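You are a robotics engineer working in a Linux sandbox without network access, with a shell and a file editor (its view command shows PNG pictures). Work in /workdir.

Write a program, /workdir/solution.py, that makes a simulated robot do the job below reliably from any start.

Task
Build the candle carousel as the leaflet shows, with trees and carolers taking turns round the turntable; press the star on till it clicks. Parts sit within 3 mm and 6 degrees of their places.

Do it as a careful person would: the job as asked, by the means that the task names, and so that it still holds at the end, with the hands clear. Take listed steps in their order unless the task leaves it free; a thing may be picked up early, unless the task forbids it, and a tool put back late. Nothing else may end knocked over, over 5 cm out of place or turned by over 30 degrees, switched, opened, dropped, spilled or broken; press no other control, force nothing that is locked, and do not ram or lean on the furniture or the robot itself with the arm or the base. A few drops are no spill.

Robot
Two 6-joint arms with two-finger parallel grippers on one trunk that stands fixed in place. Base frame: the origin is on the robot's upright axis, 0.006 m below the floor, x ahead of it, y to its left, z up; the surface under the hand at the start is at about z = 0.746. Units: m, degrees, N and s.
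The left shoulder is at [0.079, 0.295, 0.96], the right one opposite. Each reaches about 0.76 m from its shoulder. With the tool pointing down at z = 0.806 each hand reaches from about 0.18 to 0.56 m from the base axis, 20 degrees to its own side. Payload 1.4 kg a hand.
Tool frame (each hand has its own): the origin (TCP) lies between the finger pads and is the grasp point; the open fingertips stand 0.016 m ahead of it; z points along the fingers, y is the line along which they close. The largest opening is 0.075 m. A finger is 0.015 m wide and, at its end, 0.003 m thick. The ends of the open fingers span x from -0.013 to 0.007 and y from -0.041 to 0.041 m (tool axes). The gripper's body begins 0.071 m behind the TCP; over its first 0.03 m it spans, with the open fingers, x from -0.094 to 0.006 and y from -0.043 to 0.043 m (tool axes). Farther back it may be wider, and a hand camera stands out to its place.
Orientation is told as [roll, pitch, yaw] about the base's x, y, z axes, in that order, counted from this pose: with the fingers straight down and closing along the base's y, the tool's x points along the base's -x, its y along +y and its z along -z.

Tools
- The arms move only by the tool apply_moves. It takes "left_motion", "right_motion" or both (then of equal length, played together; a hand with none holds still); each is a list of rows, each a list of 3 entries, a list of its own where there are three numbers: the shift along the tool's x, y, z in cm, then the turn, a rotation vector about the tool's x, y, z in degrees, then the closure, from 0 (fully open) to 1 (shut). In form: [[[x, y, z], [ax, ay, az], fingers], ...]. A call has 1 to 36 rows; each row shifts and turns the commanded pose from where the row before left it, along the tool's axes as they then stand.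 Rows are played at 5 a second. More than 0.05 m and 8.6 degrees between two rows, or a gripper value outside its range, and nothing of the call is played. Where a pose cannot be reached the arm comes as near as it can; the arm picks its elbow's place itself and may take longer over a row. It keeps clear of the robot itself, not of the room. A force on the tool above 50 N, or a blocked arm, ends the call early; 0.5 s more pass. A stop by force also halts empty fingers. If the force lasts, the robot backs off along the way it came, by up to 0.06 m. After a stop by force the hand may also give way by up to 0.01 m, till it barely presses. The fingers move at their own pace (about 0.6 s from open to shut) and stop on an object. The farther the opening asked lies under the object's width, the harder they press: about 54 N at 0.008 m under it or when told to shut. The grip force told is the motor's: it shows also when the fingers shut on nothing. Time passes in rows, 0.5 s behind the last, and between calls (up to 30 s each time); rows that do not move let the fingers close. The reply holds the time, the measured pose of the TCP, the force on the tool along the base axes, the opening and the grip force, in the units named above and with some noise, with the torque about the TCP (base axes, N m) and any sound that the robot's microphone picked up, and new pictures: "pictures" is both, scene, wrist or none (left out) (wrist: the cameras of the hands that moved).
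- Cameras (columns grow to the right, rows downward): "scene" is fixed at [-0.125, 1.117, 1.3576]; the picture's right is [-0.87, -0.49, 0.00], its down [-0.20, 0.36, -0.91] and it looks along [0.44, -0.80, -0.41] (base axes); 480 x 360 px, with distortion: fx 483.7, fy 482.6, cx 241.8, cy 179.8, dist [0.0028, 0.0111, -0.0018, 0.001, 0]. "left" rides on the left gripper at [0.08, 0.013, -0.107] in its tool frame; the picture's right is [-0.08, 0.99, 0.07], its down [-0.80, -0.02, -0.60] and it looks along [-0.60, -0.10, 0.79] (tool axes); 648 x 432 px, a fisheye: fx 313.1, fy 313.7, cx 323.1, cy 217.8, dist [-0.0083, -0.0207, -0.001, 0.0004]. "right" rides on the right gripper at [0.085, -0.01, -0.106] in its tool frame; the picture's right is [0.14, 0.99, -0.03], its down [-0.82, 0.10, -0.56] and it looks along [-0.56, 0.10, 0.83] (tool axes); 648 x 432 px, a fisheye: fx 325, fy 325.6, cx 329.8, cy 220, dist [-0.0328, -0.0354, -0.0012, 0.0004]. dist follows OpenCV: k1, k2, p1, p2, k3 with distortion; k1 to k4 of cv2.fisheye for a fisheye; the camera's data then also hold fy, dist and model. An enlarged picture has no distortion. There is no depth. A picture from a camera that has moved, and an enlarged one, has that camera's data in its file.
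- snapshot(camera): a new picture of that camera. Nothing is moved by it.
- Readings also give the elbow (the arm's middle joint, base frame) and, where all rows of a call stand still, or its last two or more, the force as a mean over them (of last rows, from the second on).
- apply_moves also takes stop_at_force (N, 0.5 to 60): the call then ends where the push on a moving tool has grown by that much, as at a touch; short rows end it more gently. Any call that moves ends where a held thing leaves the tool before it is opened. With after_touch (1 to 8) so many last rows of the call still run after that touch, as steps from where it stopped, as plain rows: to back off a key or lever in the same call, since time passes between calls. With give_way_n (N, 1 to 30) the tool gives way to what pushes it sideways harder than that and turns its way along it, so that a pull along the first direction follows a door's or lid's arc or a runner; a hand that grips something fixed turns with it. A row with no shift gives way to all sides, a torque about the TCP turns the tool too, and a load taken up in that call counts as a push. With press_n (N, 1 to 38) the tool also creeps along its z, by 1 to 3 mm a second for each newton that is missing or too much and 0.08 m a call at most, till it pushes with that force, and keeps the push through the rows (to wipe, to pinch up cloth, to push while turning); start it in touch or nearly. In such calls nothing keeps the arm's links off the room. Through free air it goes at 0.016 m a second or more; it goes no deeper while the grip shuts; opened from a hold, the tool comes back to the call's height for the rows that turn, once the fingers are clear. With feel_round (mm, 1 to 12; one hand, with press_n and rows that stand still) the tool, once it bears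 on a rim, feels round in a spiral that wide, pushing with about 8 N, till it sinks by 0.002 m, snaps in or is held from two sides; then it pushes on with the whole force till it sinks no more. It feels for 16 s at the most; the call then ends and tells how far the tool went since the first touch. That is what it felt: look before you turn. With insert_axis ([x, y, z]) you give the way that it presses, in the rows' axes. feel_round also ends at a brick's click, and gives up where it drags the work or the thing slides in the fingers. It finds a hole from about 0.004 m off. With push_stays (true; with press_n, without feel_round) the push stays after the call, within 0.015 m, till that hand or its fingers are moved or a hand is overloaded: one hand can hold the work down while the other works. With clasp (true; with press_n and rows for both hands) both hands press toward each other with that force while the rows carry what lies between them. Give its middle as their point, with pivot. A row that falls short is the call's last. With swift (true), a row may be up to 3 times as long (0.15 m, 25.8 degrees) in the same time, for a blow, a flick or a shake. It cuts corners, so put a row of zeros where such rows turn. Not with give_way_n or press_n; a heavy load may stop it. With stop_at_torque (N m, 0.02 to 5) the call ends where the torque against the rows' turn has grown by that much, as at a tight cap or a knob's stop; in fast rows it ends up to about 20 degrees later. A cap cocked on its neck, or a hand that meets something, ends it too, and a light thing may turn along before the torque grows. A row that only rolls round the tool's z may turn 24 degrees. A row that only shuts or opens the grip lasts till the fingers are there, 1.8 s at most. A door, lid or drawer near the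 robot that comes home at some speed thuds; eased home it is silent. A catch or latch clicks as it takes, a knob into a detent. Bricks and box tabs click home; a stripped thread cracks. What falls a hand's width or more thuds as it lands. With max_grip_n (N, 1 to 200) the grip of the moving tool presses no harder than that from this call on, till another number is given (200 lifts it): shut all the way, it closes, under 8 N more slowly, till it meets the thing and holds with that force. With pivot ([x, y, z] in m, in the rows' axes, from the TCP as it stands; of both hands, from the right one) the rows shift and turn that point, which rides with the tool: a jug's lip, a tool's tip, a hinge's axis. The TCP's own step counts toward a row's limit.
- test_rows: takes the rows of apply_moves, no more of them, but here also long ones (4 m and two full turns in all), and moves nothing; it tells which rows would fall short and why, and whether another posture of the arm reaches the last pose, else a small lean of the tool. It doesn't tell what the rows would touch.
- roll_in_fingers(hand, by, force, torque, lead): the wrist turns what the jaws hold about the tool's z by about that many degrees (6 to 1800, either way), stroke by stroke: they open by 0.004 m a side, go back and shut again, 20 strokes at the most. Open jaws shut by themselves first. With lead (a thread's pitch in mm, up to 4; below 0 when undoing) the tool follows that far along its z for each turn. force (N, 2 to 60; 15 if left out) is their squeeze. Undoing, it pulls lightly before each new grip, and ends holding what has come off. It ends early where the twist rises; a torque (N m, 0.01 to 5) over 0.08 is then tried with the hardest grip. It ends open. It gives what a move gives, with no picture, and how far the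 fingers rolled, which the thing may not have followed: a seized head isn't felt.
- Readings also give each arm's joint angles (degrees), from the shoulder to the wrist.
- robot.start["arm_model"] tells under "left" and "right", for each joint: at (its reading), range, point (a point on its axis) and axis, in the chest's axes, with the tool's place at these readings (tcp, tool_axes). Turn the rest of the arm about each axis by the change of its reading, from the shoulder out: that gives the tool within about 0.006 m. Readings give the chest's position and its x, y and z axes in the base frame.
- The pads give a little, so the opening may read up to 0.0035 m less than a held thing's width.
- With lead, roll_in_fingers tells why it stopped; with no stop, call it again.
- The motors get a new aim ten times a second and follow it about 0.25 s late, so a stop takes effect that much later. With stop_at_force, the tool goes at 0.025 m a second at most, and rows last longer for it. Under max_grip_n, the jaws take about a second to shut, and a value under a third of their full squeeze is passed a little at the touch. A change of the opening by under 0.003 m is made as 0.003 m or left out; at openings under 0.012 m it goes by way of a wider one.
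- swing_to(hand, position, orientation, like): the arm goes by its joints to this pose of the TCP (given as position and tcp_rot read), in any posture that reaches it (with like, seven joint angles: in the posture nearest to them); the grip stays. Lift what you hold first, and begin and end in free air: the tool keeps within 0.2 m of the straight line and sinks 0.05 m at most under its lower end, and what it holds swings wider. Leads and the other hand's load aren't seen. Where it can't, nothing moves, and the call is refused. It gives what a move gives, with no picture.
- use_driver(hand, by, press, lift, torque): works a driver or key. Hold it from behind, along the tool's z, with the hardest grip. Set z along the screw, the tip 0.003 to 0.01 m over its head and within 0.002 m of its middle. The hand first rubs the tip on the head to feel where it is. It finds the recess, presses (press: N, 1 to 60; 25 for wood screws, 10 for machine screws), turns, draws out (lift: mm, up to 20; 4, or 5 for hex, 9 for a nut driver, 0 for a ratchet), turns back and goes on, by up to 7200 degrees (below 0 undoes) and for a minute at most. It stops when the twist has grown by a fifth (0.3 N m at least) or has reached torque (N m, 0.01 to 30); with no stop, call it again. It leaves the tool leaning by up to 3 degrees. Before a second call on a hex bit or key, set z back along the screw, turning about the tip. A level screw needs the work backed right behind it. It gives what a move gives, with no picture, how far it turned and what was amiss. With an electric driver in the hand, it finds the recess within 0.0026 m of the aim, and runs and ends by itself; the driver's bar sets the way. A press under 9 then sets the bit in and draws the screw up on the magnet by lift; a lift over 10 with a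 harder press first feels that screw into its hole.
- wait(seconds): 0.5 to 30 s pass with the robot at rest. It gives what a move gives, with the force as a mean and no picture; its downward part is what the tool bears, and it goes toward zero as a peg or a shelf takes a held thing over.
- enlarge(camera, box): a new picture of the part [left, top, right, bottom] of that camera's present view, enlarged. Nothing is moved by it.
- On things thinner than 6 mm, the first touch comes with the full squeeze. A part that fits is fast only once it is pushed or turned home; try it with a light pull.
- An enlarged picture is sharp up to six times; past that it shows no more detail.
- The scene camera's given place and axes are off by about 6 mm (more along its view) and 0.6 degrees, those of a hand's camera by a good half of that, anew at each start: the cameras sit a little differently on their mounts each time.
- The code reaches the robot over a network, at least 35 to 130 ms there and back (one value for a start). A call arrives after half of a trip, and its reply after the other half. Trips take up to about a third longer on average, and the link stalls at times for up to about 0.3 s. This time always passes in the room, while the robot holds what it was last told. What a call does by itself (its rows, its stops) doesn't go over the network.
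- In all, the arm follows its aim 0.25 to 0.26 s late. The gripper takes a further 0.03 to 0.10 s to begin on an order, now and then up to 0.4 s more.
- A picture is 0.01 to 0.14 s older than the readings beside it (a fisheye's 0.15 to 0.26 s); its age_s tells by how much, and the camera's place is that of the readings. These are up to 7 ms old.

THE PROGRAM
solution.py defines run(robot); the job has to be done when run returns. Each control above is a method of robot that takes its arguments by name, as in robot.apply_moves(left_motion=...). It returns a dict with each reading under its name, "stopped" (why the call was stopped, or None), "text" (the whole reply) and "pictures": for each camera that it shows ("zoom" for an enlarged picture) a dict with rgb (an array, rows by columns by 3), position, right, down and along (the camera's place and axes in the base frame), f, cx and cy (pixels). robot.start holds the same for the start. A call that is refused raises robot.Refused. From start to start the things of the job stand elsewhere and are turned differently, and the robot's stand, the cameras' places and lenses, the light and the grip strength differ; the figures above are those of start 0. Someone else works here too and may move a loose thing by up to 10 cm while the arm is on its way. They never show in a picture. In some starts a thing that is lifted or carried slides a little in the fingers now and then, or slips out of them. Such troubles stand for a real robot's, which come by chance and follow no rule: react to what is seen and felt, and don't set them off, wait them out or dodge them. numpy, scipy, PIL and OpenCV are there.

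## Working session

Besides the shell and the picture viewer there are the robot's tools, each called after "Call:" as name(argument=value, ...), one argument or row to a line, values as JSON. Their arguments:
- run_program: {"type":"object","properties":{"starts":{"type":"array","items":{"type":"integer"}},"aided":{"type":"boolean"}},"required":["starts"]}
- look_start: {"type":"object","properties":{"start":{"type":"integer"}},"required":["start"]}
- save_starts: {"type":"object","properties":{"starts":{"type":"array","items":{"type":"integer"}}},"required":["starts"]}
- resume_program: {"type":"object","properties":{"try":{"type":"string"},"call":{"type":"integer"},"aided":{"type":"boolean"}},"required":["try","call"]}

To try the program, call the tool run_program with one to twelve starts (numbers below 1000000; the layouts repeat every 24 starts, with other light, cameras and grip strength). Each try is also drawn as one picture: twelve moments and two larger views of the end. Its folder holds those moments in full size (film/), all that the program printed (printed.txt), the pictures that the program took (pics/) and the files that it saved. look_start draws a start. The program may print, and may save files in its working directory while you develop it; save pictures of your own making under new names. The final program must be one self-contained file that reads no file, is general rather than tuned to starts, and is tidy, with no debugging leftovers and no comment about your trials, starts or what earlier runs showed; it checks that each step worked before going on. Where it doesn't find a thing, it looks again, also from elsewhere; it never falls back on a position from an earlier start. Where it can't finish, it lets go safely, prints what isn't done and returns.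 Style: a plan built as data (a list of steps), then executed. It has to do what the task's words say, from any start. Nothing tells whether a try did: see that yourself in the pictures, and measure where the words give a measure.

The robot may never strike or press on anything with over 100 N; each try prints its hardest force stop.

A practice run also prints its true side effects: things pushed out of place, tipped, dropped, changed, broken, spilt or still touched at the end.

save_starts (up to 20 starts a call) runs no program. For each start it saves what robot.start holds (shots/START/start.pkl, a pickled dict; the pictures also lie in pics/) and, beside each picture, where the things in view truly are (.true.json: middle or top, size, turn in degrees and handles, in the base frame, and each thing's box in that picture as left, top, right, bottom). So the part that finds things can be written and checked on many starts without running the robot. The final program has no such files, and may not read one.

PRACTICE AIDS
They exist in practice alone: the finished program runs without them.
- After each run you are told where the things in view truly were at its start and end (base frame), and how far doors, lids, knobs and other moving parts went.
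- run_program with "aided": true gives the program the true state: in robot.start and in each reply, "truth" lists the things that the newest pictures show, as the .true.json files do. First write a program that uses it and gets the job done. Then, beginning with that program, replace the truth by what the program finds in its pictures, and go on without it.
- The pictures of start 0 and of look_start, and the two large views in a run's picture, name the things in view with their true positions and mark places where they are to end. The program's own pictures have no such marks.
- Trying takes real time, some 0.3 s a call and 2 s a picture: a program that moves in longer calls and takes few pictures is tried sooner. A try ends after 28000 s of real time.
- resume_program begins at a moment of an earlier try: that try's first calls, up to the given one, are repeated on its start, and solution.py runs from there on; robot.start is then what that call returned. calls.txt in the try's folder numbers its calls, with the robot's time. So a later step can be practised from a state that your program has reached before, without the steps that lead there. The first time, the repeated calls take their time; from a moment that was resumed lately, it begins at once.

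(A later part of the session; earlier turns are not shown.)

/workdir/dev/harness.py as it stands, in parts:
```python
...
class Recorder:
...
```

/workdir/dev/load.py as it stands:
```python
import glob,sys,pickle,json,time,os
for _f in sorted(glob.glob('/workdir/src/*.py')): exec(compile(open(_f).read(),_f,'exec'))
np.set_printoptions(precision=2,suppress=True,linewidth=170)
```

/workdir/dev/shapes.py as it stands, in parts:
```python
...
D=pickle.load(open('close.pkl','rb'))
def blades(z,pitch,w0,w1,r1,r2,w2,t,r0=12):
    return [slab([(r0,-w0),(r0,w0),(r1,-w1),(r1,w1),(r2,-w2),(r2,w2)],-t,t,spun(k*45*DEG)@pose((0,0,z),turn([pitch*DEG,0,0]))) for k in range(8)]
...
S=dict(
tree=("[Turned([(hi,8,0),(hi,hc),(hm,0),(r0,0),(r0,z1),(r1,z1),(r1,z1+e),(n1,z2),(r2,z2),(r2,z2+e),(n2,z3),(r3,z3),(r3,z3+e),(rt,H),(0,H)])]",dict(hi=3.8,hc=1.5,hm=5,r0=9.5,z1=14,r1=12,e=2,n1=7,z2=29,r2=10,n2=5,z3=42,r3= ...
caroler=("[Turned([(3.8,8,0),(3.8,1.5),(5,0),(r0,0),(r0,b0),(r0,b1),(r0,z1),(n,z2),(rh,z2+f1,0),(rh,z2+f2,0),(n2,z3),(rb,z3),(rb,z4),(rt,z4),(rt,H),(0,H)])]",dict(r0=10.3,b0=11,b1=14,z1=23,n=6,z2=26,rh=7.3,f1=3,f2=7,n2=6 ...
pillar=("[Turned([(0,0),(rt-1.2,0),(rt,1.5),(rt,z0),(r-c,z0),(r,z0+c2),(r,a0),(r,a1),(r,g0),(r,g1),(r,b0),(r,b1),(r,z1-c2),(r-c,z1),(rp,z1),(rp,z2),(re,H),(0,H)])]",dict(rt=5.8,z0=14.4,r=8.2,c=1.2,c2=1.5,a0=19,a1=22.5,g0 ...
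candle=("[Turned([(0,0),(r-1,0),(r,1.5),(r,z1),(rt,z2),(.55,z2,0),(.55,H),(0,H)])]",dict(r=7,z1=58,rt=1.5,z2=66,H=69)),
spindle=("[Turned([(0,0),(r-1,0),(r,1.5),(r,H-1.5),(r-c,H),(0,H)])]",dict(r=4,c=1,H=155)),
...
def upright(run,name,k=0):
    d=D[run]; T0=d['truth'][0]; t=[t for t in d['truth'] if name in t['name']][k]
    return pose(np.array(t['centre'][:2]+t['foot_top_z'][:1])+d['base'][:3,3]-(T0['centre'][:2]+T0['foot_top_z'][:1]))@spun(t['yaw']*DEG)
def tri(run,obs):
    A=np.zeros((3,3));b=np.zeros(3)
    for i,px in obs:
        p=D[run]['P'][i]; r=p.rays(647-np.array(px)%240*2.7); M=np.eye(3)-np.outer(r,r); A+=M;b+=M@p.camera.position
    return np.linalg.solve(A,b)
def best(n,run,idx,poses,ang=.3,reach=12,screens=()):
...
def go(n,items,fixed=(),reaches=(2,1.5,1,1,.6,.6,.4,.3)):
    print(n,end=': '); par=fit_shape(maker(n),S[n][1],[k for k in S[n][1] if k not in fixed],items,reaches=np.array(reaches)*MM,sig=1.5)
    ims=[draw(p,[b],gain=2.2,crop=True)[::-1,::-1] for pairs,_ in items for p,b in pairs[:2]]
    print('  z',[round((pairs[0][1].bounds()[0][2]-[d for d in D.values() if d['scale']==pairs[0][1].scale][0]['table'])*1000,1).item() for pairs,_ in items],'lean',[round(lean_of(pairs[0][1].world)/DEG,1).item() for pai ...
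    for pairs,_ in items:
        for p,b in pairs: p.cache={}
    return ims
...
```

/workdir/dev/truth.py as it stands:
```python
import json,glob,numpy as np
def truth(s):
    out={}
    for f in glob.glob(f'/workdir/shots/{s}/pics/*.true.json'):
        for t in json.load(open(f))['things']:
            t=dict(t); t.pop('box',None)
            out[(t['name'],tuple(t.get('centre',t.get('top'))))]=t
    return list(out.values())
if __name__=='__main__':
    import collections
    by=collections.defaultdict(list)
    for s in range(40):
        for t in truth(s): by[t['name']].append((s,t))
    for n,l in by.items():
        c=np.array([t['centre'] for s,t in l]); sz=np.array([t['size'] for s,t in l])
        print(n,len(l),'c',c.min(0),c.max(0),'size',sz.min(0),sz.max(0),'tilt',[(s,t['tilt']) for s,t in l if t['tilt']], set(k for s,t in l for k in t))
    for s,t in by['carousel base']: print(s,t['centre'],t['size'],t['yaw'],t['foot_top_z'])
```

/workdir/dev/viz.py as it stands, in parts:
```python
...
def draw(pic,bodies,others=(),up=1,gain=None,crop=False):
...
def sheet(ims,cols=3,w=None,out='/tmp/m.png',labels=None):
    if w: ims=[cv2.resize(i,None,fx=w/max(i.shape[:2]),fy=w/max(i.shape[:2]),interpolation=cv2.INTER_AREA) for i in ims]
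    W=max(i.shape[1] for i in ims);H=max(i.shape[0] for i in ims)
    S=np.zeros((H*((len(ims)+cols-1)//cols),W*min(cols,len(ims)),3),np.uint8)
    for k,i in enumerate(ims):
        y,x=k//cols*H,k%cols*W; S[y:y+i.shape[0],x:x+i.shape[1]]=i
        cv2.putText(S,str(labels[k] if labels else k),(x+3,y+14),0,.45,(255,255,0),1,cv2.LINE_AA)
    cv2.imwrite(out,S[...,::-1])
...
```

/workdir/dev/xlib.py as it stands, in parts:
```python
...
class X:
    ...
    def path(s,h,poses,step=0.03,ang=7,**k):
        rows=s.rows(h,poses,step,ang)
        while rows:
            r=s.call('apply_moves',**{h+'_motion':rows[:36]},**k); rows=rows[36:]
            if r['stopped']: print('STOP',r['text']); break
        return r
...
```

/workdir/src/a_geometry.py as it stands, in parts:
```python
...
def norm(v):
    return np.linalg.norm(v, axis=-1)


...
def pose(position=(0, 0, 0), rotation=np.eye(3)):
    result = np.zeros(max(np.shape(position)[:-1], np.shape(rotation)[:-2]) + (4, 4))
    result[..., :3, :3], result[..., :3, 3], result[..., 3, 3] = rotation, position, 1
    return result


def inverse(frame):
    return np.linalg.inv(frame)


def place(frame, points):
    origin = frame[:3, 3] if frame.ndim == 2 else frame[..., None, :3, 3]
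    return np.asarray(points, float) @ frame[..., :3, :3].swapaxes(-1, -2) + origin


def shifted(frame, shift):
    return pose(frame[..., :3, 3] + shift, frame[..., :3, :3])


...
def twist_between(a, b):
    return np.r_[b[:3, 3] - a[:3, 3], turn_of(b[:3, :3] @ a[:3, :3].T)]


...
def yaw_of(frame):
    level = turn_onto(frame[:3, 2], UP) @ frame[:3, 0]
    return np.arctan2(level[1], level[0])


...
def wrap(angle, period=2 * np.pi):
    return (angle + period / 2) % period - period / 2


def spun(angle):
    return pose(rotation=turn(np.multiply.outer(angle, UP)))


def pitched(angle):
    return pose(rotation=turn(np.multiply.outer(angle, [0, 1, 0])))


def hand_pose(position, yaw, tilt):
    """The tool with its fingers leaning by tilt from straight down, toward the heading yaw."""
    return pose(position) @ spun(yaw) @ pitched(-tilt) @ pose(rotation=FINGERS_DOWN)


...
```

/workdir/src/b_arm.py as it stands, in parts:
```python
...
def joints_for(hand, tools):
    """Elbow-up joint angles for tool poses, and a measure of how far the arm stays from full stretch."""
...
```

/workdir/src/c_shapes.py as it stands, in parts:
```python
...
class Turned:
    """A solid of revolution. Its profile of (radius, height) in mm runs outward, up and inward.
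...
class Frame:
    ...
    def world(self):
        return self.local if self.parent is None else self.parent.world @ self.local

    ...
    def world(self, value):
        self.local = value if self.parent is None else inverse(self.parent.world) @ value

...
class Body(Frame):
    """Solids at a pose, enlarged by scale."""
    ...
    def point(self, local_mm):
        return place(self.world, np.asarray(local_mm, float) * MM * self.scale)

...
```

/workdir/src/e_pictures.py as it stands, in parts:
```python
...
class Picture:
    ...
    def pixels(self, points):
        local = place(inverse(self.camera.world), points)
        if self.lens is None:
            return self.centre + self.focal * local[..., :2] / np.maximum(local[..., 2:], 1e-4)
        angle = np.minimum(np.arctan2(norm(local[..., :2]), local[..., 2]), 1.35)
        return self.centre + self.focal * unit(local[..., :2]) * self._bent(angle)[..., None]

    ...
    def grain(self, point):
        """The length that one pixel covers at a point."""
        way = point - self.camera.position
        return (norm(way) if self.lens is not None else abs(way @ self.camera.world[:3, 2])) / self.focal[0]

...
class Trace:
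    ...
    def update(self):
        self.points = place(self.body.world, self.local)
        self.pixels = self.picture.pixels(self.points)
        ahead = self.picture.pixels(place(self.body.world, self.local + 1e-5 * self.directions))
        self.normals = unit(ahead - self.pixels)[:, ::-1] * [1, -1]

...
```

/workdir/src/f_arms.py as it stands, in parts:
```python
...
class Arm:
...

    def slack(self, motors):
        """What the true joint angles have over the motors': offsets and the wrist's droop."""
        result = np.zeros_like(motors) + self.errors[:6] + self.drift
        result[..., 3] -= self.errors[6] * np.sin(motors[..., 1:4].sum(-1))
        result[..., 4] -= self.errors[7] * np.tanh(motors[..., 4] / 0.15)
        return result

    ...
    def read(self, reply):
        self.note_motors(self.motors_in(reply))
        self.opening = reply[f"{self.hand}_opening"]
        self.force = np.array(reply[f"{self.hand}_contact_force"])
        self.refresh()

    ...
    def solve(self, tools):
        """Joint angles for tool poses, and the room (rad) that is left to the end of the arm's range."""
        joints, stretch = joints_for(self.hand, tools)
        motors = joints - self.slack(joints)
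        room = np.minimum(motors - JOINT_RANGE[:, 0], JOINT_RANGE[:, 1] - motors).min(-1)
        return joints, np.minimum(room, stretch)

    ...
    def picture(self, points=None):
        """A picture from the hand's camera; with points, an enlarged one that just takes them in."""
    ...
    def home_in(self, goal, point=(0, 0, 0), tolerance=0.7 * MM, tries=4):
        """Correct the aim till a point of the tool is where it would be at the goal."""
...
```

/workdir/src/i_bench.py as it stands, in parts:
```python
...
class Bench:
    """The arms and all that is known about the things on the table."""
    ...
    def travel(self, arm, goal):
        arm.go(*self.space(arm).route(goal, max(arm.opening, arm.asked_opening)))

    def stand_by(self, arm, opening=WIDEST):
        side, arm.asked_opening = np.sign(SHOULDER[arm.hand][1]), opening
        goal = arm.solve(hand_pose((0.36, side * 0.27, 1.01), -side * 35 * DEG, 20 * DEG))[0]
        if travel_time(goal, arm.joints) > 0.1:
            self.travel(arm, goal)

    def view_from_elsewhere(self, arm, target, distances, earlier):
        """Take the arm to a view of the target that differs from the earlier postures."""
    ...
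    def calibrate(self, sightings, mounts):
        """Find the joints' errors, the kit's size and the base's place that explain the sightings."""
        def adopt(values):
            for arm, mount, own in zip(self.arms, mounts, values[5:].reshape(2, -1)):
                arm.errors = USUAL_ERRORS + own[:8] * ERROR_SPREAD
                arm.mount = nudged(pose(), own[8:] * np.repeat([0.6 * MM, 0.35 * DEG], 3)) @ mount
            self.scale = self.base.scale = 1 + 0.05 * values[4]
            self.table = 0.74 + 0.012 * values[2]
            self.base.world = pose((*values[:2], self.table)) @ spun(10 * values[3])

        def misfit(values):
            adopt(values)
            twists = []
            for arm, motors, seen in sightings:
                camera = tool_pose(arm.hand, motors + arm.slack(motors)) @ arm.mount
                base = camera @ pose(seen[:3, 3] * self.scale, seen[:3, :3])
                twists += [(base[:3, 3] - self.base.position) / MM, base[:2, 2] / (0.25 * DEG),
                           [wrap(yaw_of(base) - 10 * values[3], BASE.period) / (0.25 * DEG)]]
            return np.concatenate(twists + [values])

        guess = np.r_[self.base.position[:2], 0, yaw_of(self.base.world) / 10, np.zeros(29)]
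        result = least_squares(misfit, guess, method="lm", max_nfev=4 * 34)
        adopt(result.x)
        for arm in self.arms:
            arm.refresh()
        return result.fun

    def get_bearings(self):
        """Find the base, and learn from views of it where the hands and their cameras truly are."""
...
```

View /tmp/m.png

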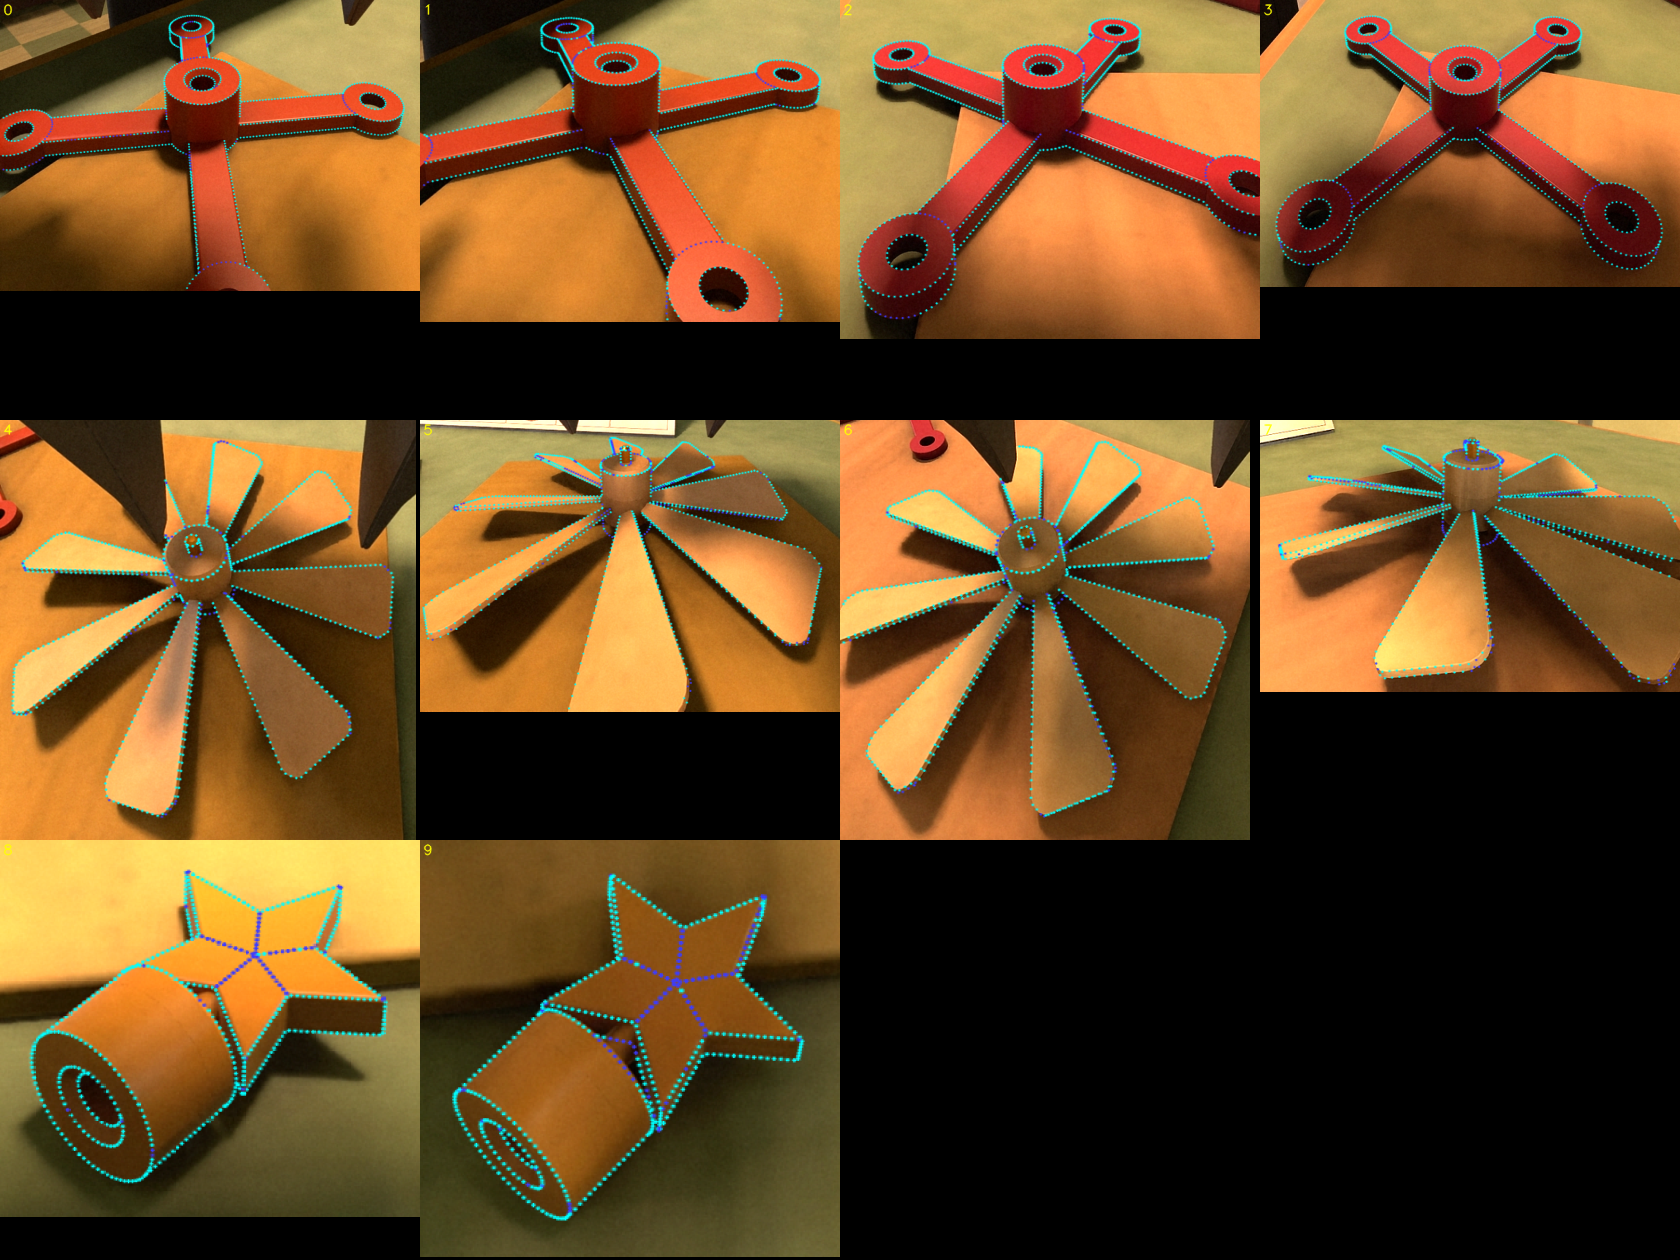

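```bash
cd /workdir/dev && time python - <<'E'
from shapes import *
ims=[]
S['fan']=("[Turned([(0,0),(rh,0),(rh,zh-c2),(rh-c,zh),(rp,zh),(rp,H-pc),(pt,H),(0,H)])]+blades(z,pitch,w0,w1,r1,r2,w2,t)",dict(rh=13.9,zh=38,c=1.2,c2=1.2,rp=2.8,H=47.5,pc=1.8,pt=1.3,z=16,pitch=23.7,w0=2.9,w1=16,r1=83,r2=87.6,w2=12.1,t=.82))
h={'11':tri('11',[(87,(866,1108)),(89,(1059,1108)),(91,(1276,1088))]),'20':tri('20',[(99,(1064,603)),(101,(1296,598))])}
it=[best('fan',r,idx,[pose([*h[r][:2],D[r]['table']+.007])@spun(a*DEG) for a in range(0,45,5)],ang=1) for r,idx in (('20',[103,99,101]),('11',[91,87,89]))]
go('fan',it,reaches=(1.5,1,1,.6,.6,.4))
for pairs,_ in it:
    for p,b in pairs:
        c=p.pixels(b.point([0,0,25])).astype(int); w=int(.035/p.grain(b.position))
        for bs in ([],[b]):
            im=draw(p,bs,up=3,gain=2.2); ims.append(im[max(0,3*(c[1]-w)):3*(c[1]+w),3*(c[0]-w):3*(c[0]+w)][::-1,::-1])
sheet([cv2.resize(i,(400,400)) for i in ims],4)
from truth import truth
print([(s,t['size'],t['foot_top_z'],[u['size'][0]/.206 for u in truth(s) if 'base' in u['name']]) for s in range(40) for t in truth(s) if 'fan' in t['name']][:6])
for n in ('pillar','candle','spindle','tree','caroler','turntable','cross'):
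    v=[np.array(t['size'])/[u['size'][0]/.2065 for u in truth(s) if 'base' in u['name']][0] for s in range(40) for t in truth(s) if n in t['name'] and any('base' in u['name'] for u in truth(s))]
    print(n,np.mean(v,0)*1000)
E
```

```text
fan: rh=13.87,zh=39.51?,c=1.45,c2=1.68,rp=2.78,H=48.30?,pc=1.55?,pt=1.46?,z=16.67?,pitch=23.68,w0=2.90,w1=15.98,r1=82.73?,r2=87.40?,w2=12.15,t=0.82
  z [8.2, 7.4] lean [0.5, 0.4]
[]
pillar [ 16.99  16.99 127.79]
candle [14.04 14.04 68.9 ]
spindle [  7.9    7.9  155.78]
tree [23.77 23.77 54.96]
caroler [20.99 20.99 49.92]
turntable [93.93 93.93 41.93]
cross [118.89 117.83  23.77]
real	0m6.655s
user	0m8.284s
sys	0m0.245s
```

View /tmp/m.png

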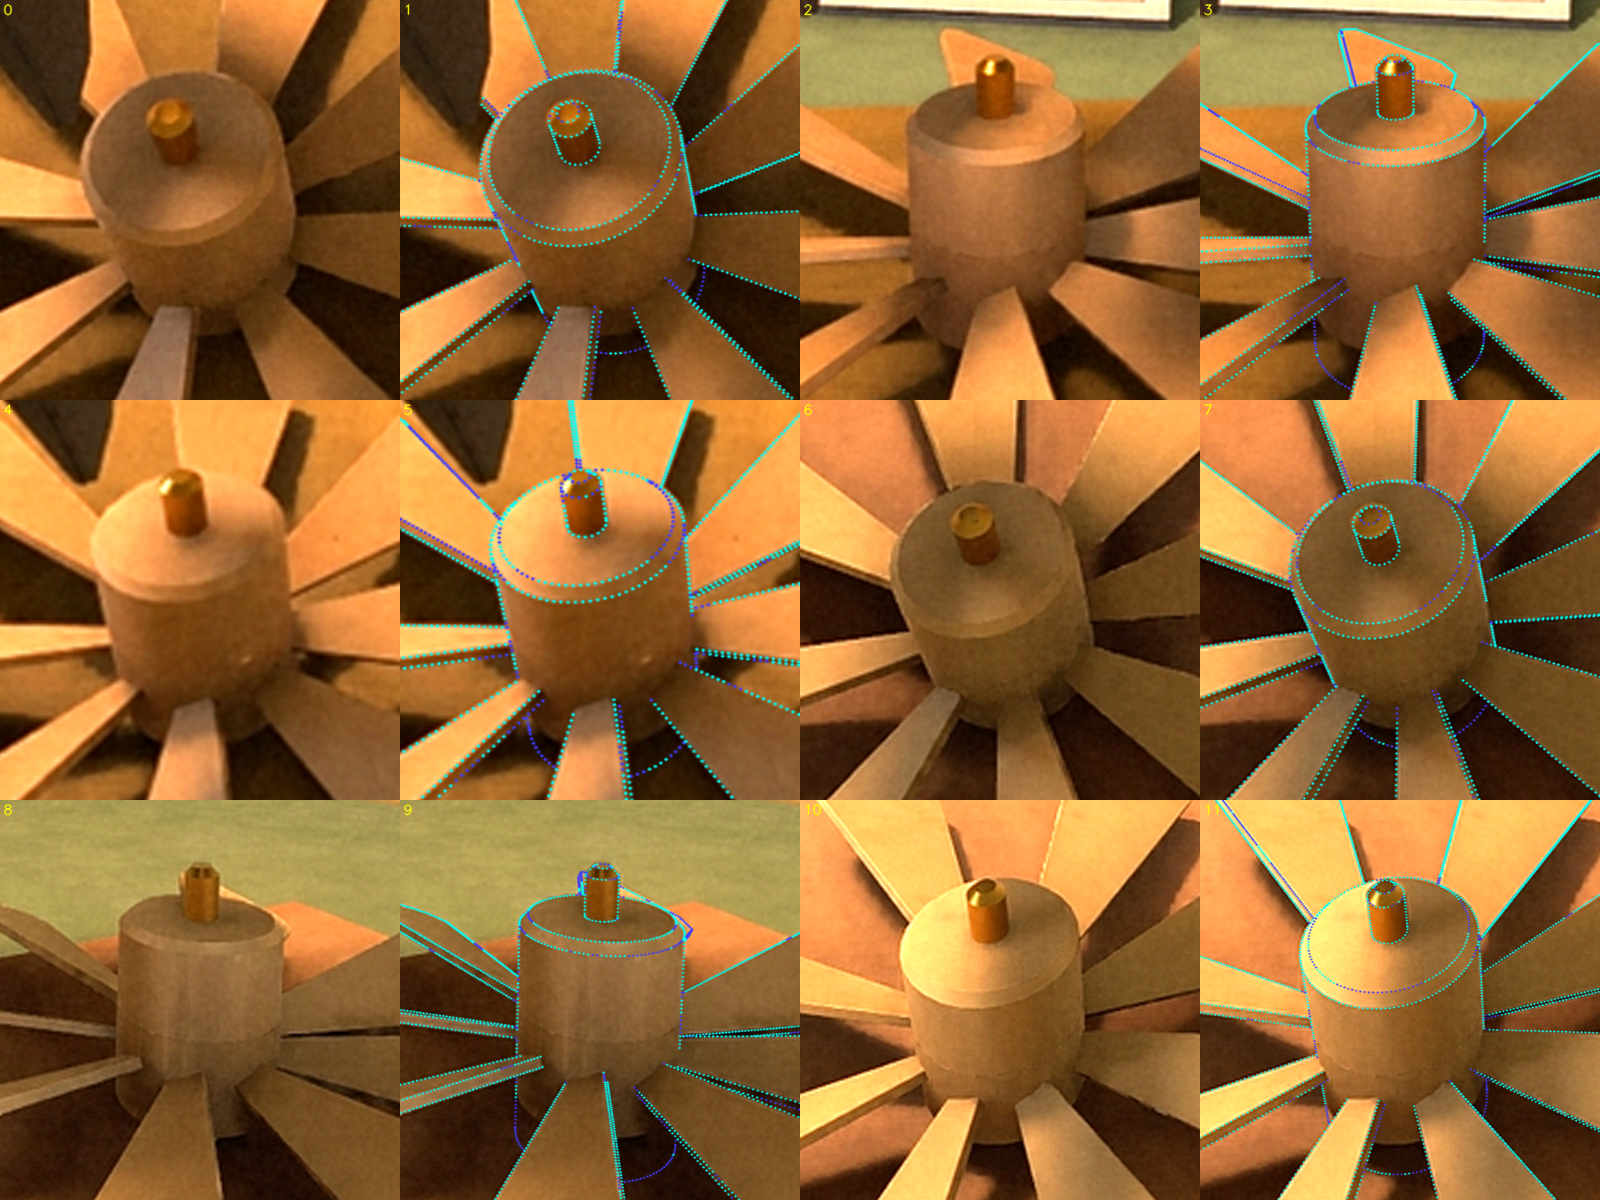

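```bash
cd /workdir/dev && time python - <<'E'
from shapes import *
ims=[]
def crop(p,b,c,w,bs):
    c=p.pixels(b.point(c)).astype(int); w=int(w/p.grain(b.position)); im=draw(p,bs,up=3,gain=3); return cv2.resize(im[max(0,3*(c[1]-w)):3*(c[1]+w),max(0,3*(c[0]-w)):3*(c[0]+w)][::-1,::-1],(400,400))
S['fan']=("[Turned([(0,0),(rh,0),(rh,zh-c2),(rh-c,zh),(rp,zh),(rp,H-pc),(pt,H),(0,H)])]+blades(z,pitch,w0,w1,r1,r2,w2,t)",dict(rh=13.9,zh=32,c=1.45,c2=1.7,rp=2.8,H=40.8,pc=1.55,pt=1.45,z=9.2,pitch=23.7,w0=2.9,w1=16,r1=83,r2=87.6,w2=12.1,t=.82))
h={'11':tri('11',[(87,(866,1108)),(89,(1059,1108)),(91,(1276,1088))]),'20':tri('20',[(99,(1064,603)),(101,(1296,598))])}
it=[best('fan',r,idx,[pose([*h[r][:2],D[r]['table']+.014])@spun(a*DEG) for a in range(0,45,5)],ang=1) for r,idx in (('20',[103,99,101]),('11',[91,87,89]))]
go('fan',it,reaches=(1.5,1,1,.6,.6,.4))
for k in (1,2): p,b=it[1][0][k]; ims.append(crop(p,b,[0,0,10],.03,[b]))
S['turntable'][1].update(rs=5.1,z0=12.55,R=47.1,z1=17.9,rh=9.53,H=41.95,hm=6.73,hi=4.47,hc=2.24,rp=3,zp=25.9,pt=1.65,PR=32.1)
c=upright('11','turntable')[:3,3]
it=[best('turntable','11',[41,43,39],[pose(c+[0,0,.02])@spun(a*DEG)@pitched(22*DEG)@spun((b-a)*DEG)@pose([0,0,-.017]) for a in range(0,360,30) for b in (19,64)],ang=6)]
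go('turntable',it); p,b=it[0][0][2]; ims+=[crop(p,b,[0,0,5],.025,[b]),crop(p,b,[0,0,5],.025,[])]
# racks
def frame(run):
    P=np.array([upright(run,'pillar',k)[:3,3] for k in range(4)]); C=np.array([upright(run,'candle',k)[:3,3] for k in range(4)])
    d=np.linalg.svd((P-P.mean(0))[:,:2])[2][0]; d*=np.sign(d[1]); F=pose([*P.mean(0)[:2],D[run]['table']])@spun(np.arctan2(d[1],d[0])-np.pi/2); s=D[run]['scale']
    print(run,yaw_of(F)/DEG,wrap(yaw_of(D[run]['base']),np.pi/2)/DEG,np.sort(place(inverse(F),P)[:,1])*1000/s,place(inverse(F),np.r_[C,[upright(run,'spindle')[:3,3],D[run]['base'][:3,3],h[run]]]).T*1000/s); return F
for run in D:
    F=frame(run); s=D[run]['scale']
    bs=[Body(None,[box((-14,14),(-110,110),(6,18)),box((-74,-46),(-110,110),(6,18)),box((-205,25),(-125,125),(0,6))],s,F),Body(None,[box((-14,14),(-14,14),(6,32))],s,pose([*upright(run,'spindle')[:2,3],F[2,3]],F[:3,:3])),
        Body(None,[box((140,300),(-200,200),(0,230))],1,pose(D[run]['base'][:3,3],F[:3,:3]))]
    for i in (29,31,33): ims.append(draw(D[run]['P'][i],bs,gain=2)[::-1,::-1])
sheet(ims[:4],4,out='/tmp/m2.png'); sheet(ims[4:],3)
E
```

```text
fan: rh=13.90,zh=32.01?,c=1.47,c2=1.67,rp=2.79,H=40.81?,pc=1.55?,pt=1.48?,z=9.12?,pitch=23.68,w0=2.91,w1=16.01,r1=82.90?,r2=87.57?,w2=12.15,t=0.82
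  z [15.9, 14.6] lean [0.5, 0.4]
turntable: rs=5.44?,z0=12.40,R=47.45?,z1=17.28,c=-0.24,c2=0.27,rh=9.53,H=42.84?,hm=6.84,hi=4.55,hc=2.11,rp=3.02,zp=26.57?,pc=1.66?,pt=2.78,PR=32.27
  z [-1.8] lean [22.0]
20 0.9453788119013876 -0.04871883186403041 [-86.27 -28.44  28.44  86.27] [[ -59.73  -59.73  -59.72  -59.73 -174.93  -20.57   -1.04]
 [  86.31   28.48  -28.4   -86.24   56.93 -241.42 -514.19]
 [   5.69    5.69    5.69    5.69    5.69    0.     32.27]]
11 -10.7230311911982 -10.441923295365552 [-85.42 -31.82  29.74  87.5 ] [[ -57.48  -55.88  -53.27  -50.66 -171.53  -10.62    6.64]
 [  84.52   26.75  -30.83  -88.4    51.51 -256.07 -543.62]
 [   6.11    6.11    6.11    6.11    6.11    0.     31.09]]
real	0m11.583s
user	0m14.373s
sys	0m0.143s
```

View /tmp/m2.png

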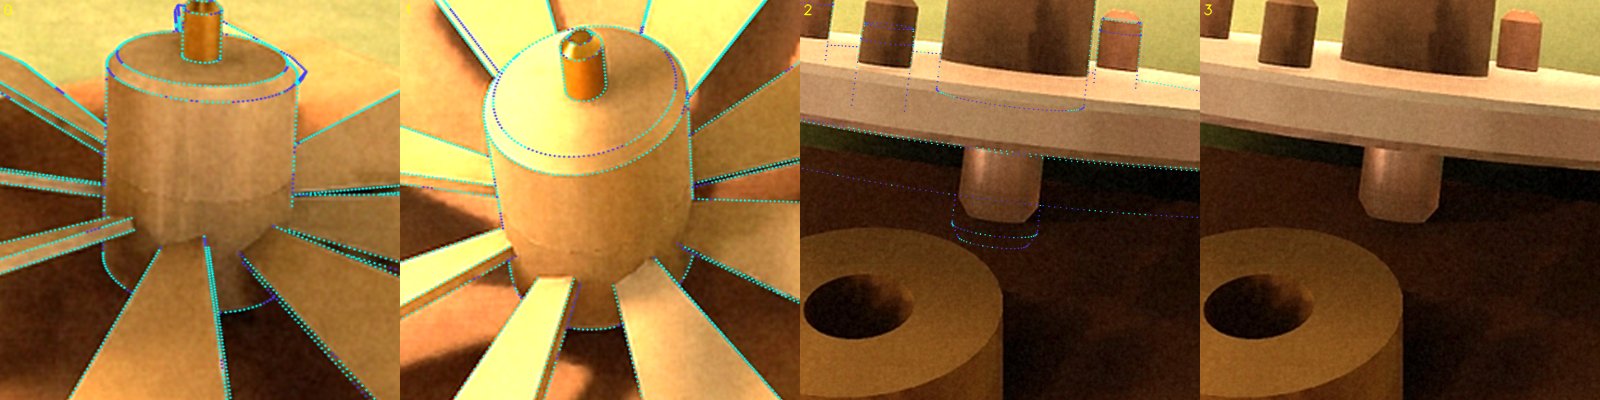

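View /tmp/m.png

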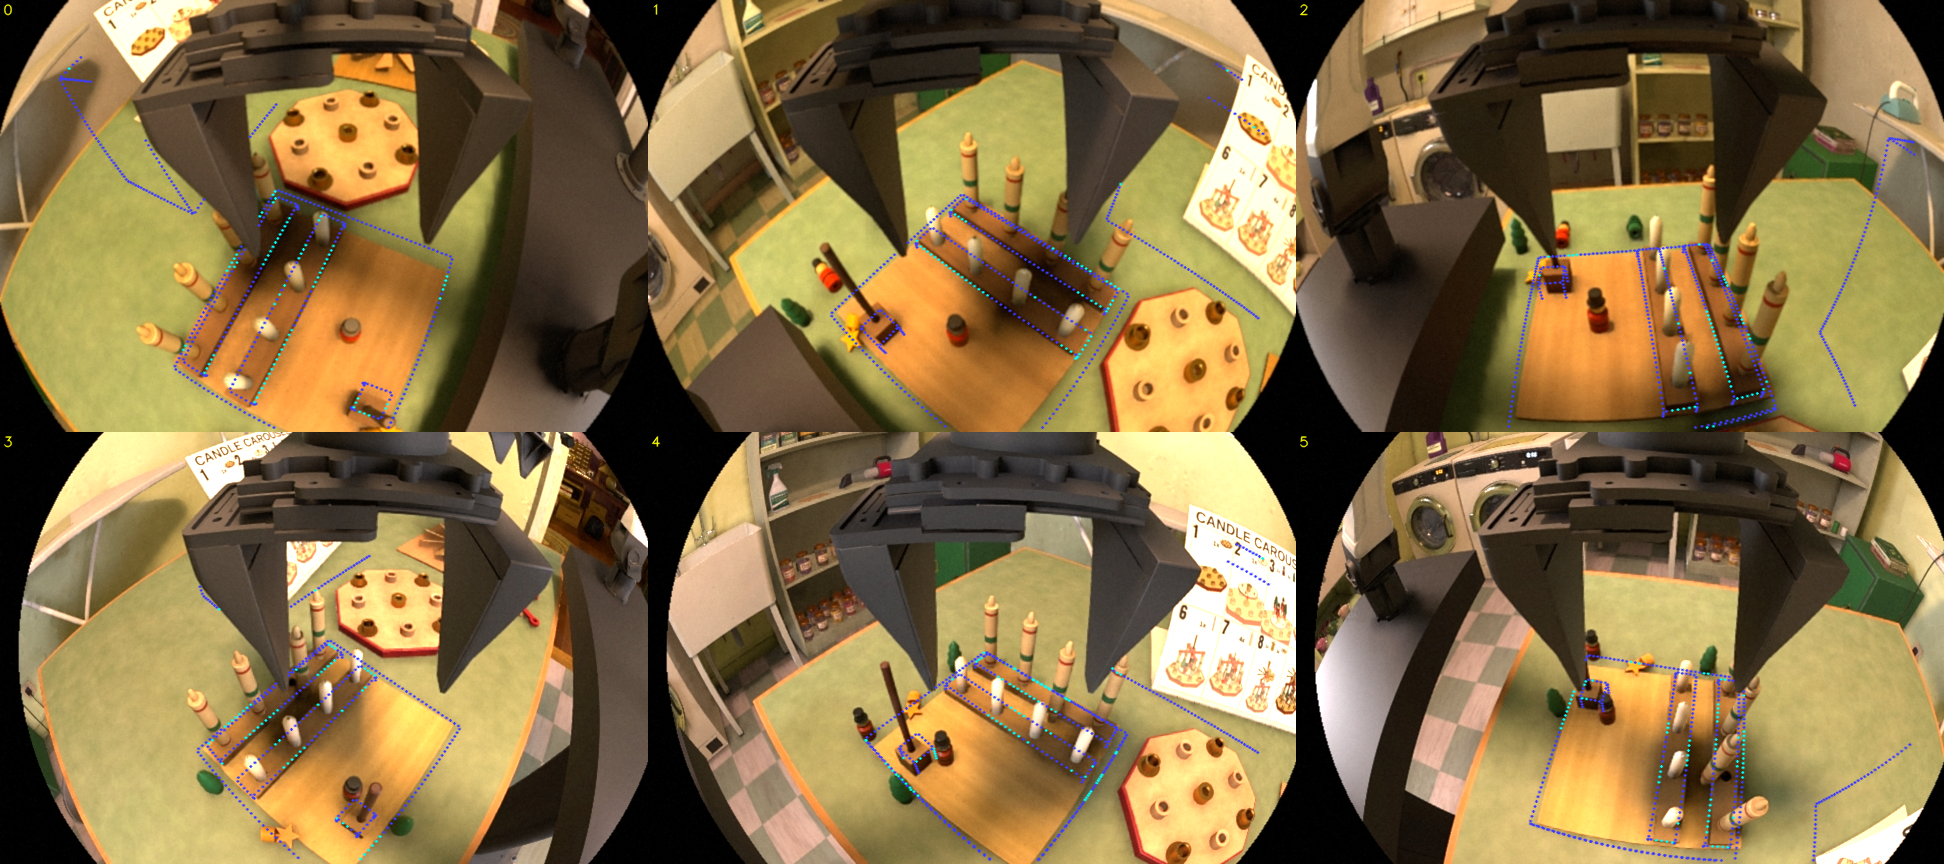

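```bash
cd /workdir && python - <<'E'
import re
s=open('src/f_arms.py').read()
s=s.replace('''    def slack(self, motors):''','''    def wake(self):
        """Give the arm an aim that is known exactly, for all later rows to count from."""
        position = np.array(self.robot.start[f"{self.hand}_position"]) + 0.01 * UP
        self.read(self.robot.swing_to(hand=self.hand, position=position.tolist(), orientation=[0, 0, 0]))
        self.aim = joints_for(self.hand, pose(position, FINGERS_DOWN))[0]

    def slack(self, motors):''')
open('src/f_arms.py','w').write(s)
s=open('src/i_bench.py').read()
s=s.replace('''        for arm in self.arms:
            self.stand_by(arm, 0.03)''','''        for arm in self.arms:
            arm.wake()
        for arm in self.arms:
            self.stand_by(arm, 0.03)''')
open('src/i_bench.py','w').write(s)
E
cat > solution.py <<'E'
import sys; sys.path.insert(0,'/workdir/dev')
from load import *
from harness import Recorder
U=np.array([MM]*3+[DEG]*3)
def run(robot):
    robot=Recorder(robot); B=Bench(robot)
    B.get_bearings(); T=robot.truth[0]; print(robot.t,(B.base.position-(T['centre'][:2]+T['foot_top_z'][:1]))*1000,round(B.scale/(T['size'][0]/.2065),3))
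    R=spun(wrap(yaw_of(B.base.world),np.pi/2)); P=[]
    for a,side in zip(B.arms[::-1],(-1,1)):
        e=[]
        for off in ([-.12,.3,.02],[-.03,.3,.02],[-.12,.2,.02]):
            B.view_from_elsewhere(a,B.base.position+place(R,np.multiply(off,[1,side,1])),(.34,.38,.42,.46),e); e.append(a.joints); P.append(a.picture())
    a=B.arms[1]; rng=np.random.default_rng(0)
    T=hand_pose([.42,-.1,.95],0.6,.35); q=a.solve(T)[0]; B.travel(a,q); M=[]
    for k in range(5):
        G=shifted(T,rng.normal(0,.002,3)); m=[]
        for i in range(3): a.home_in(G,[0,0,.06],tries=1); m.append(twist_between(G@pose([0,0,.06]),a.tool.world@pose([0,0,.06]))/U)
        M.append(m)
    M=np.array(M); print(norm(M[...,:2]).T.round(1).tolist())
E
```

```text
(no output)
```

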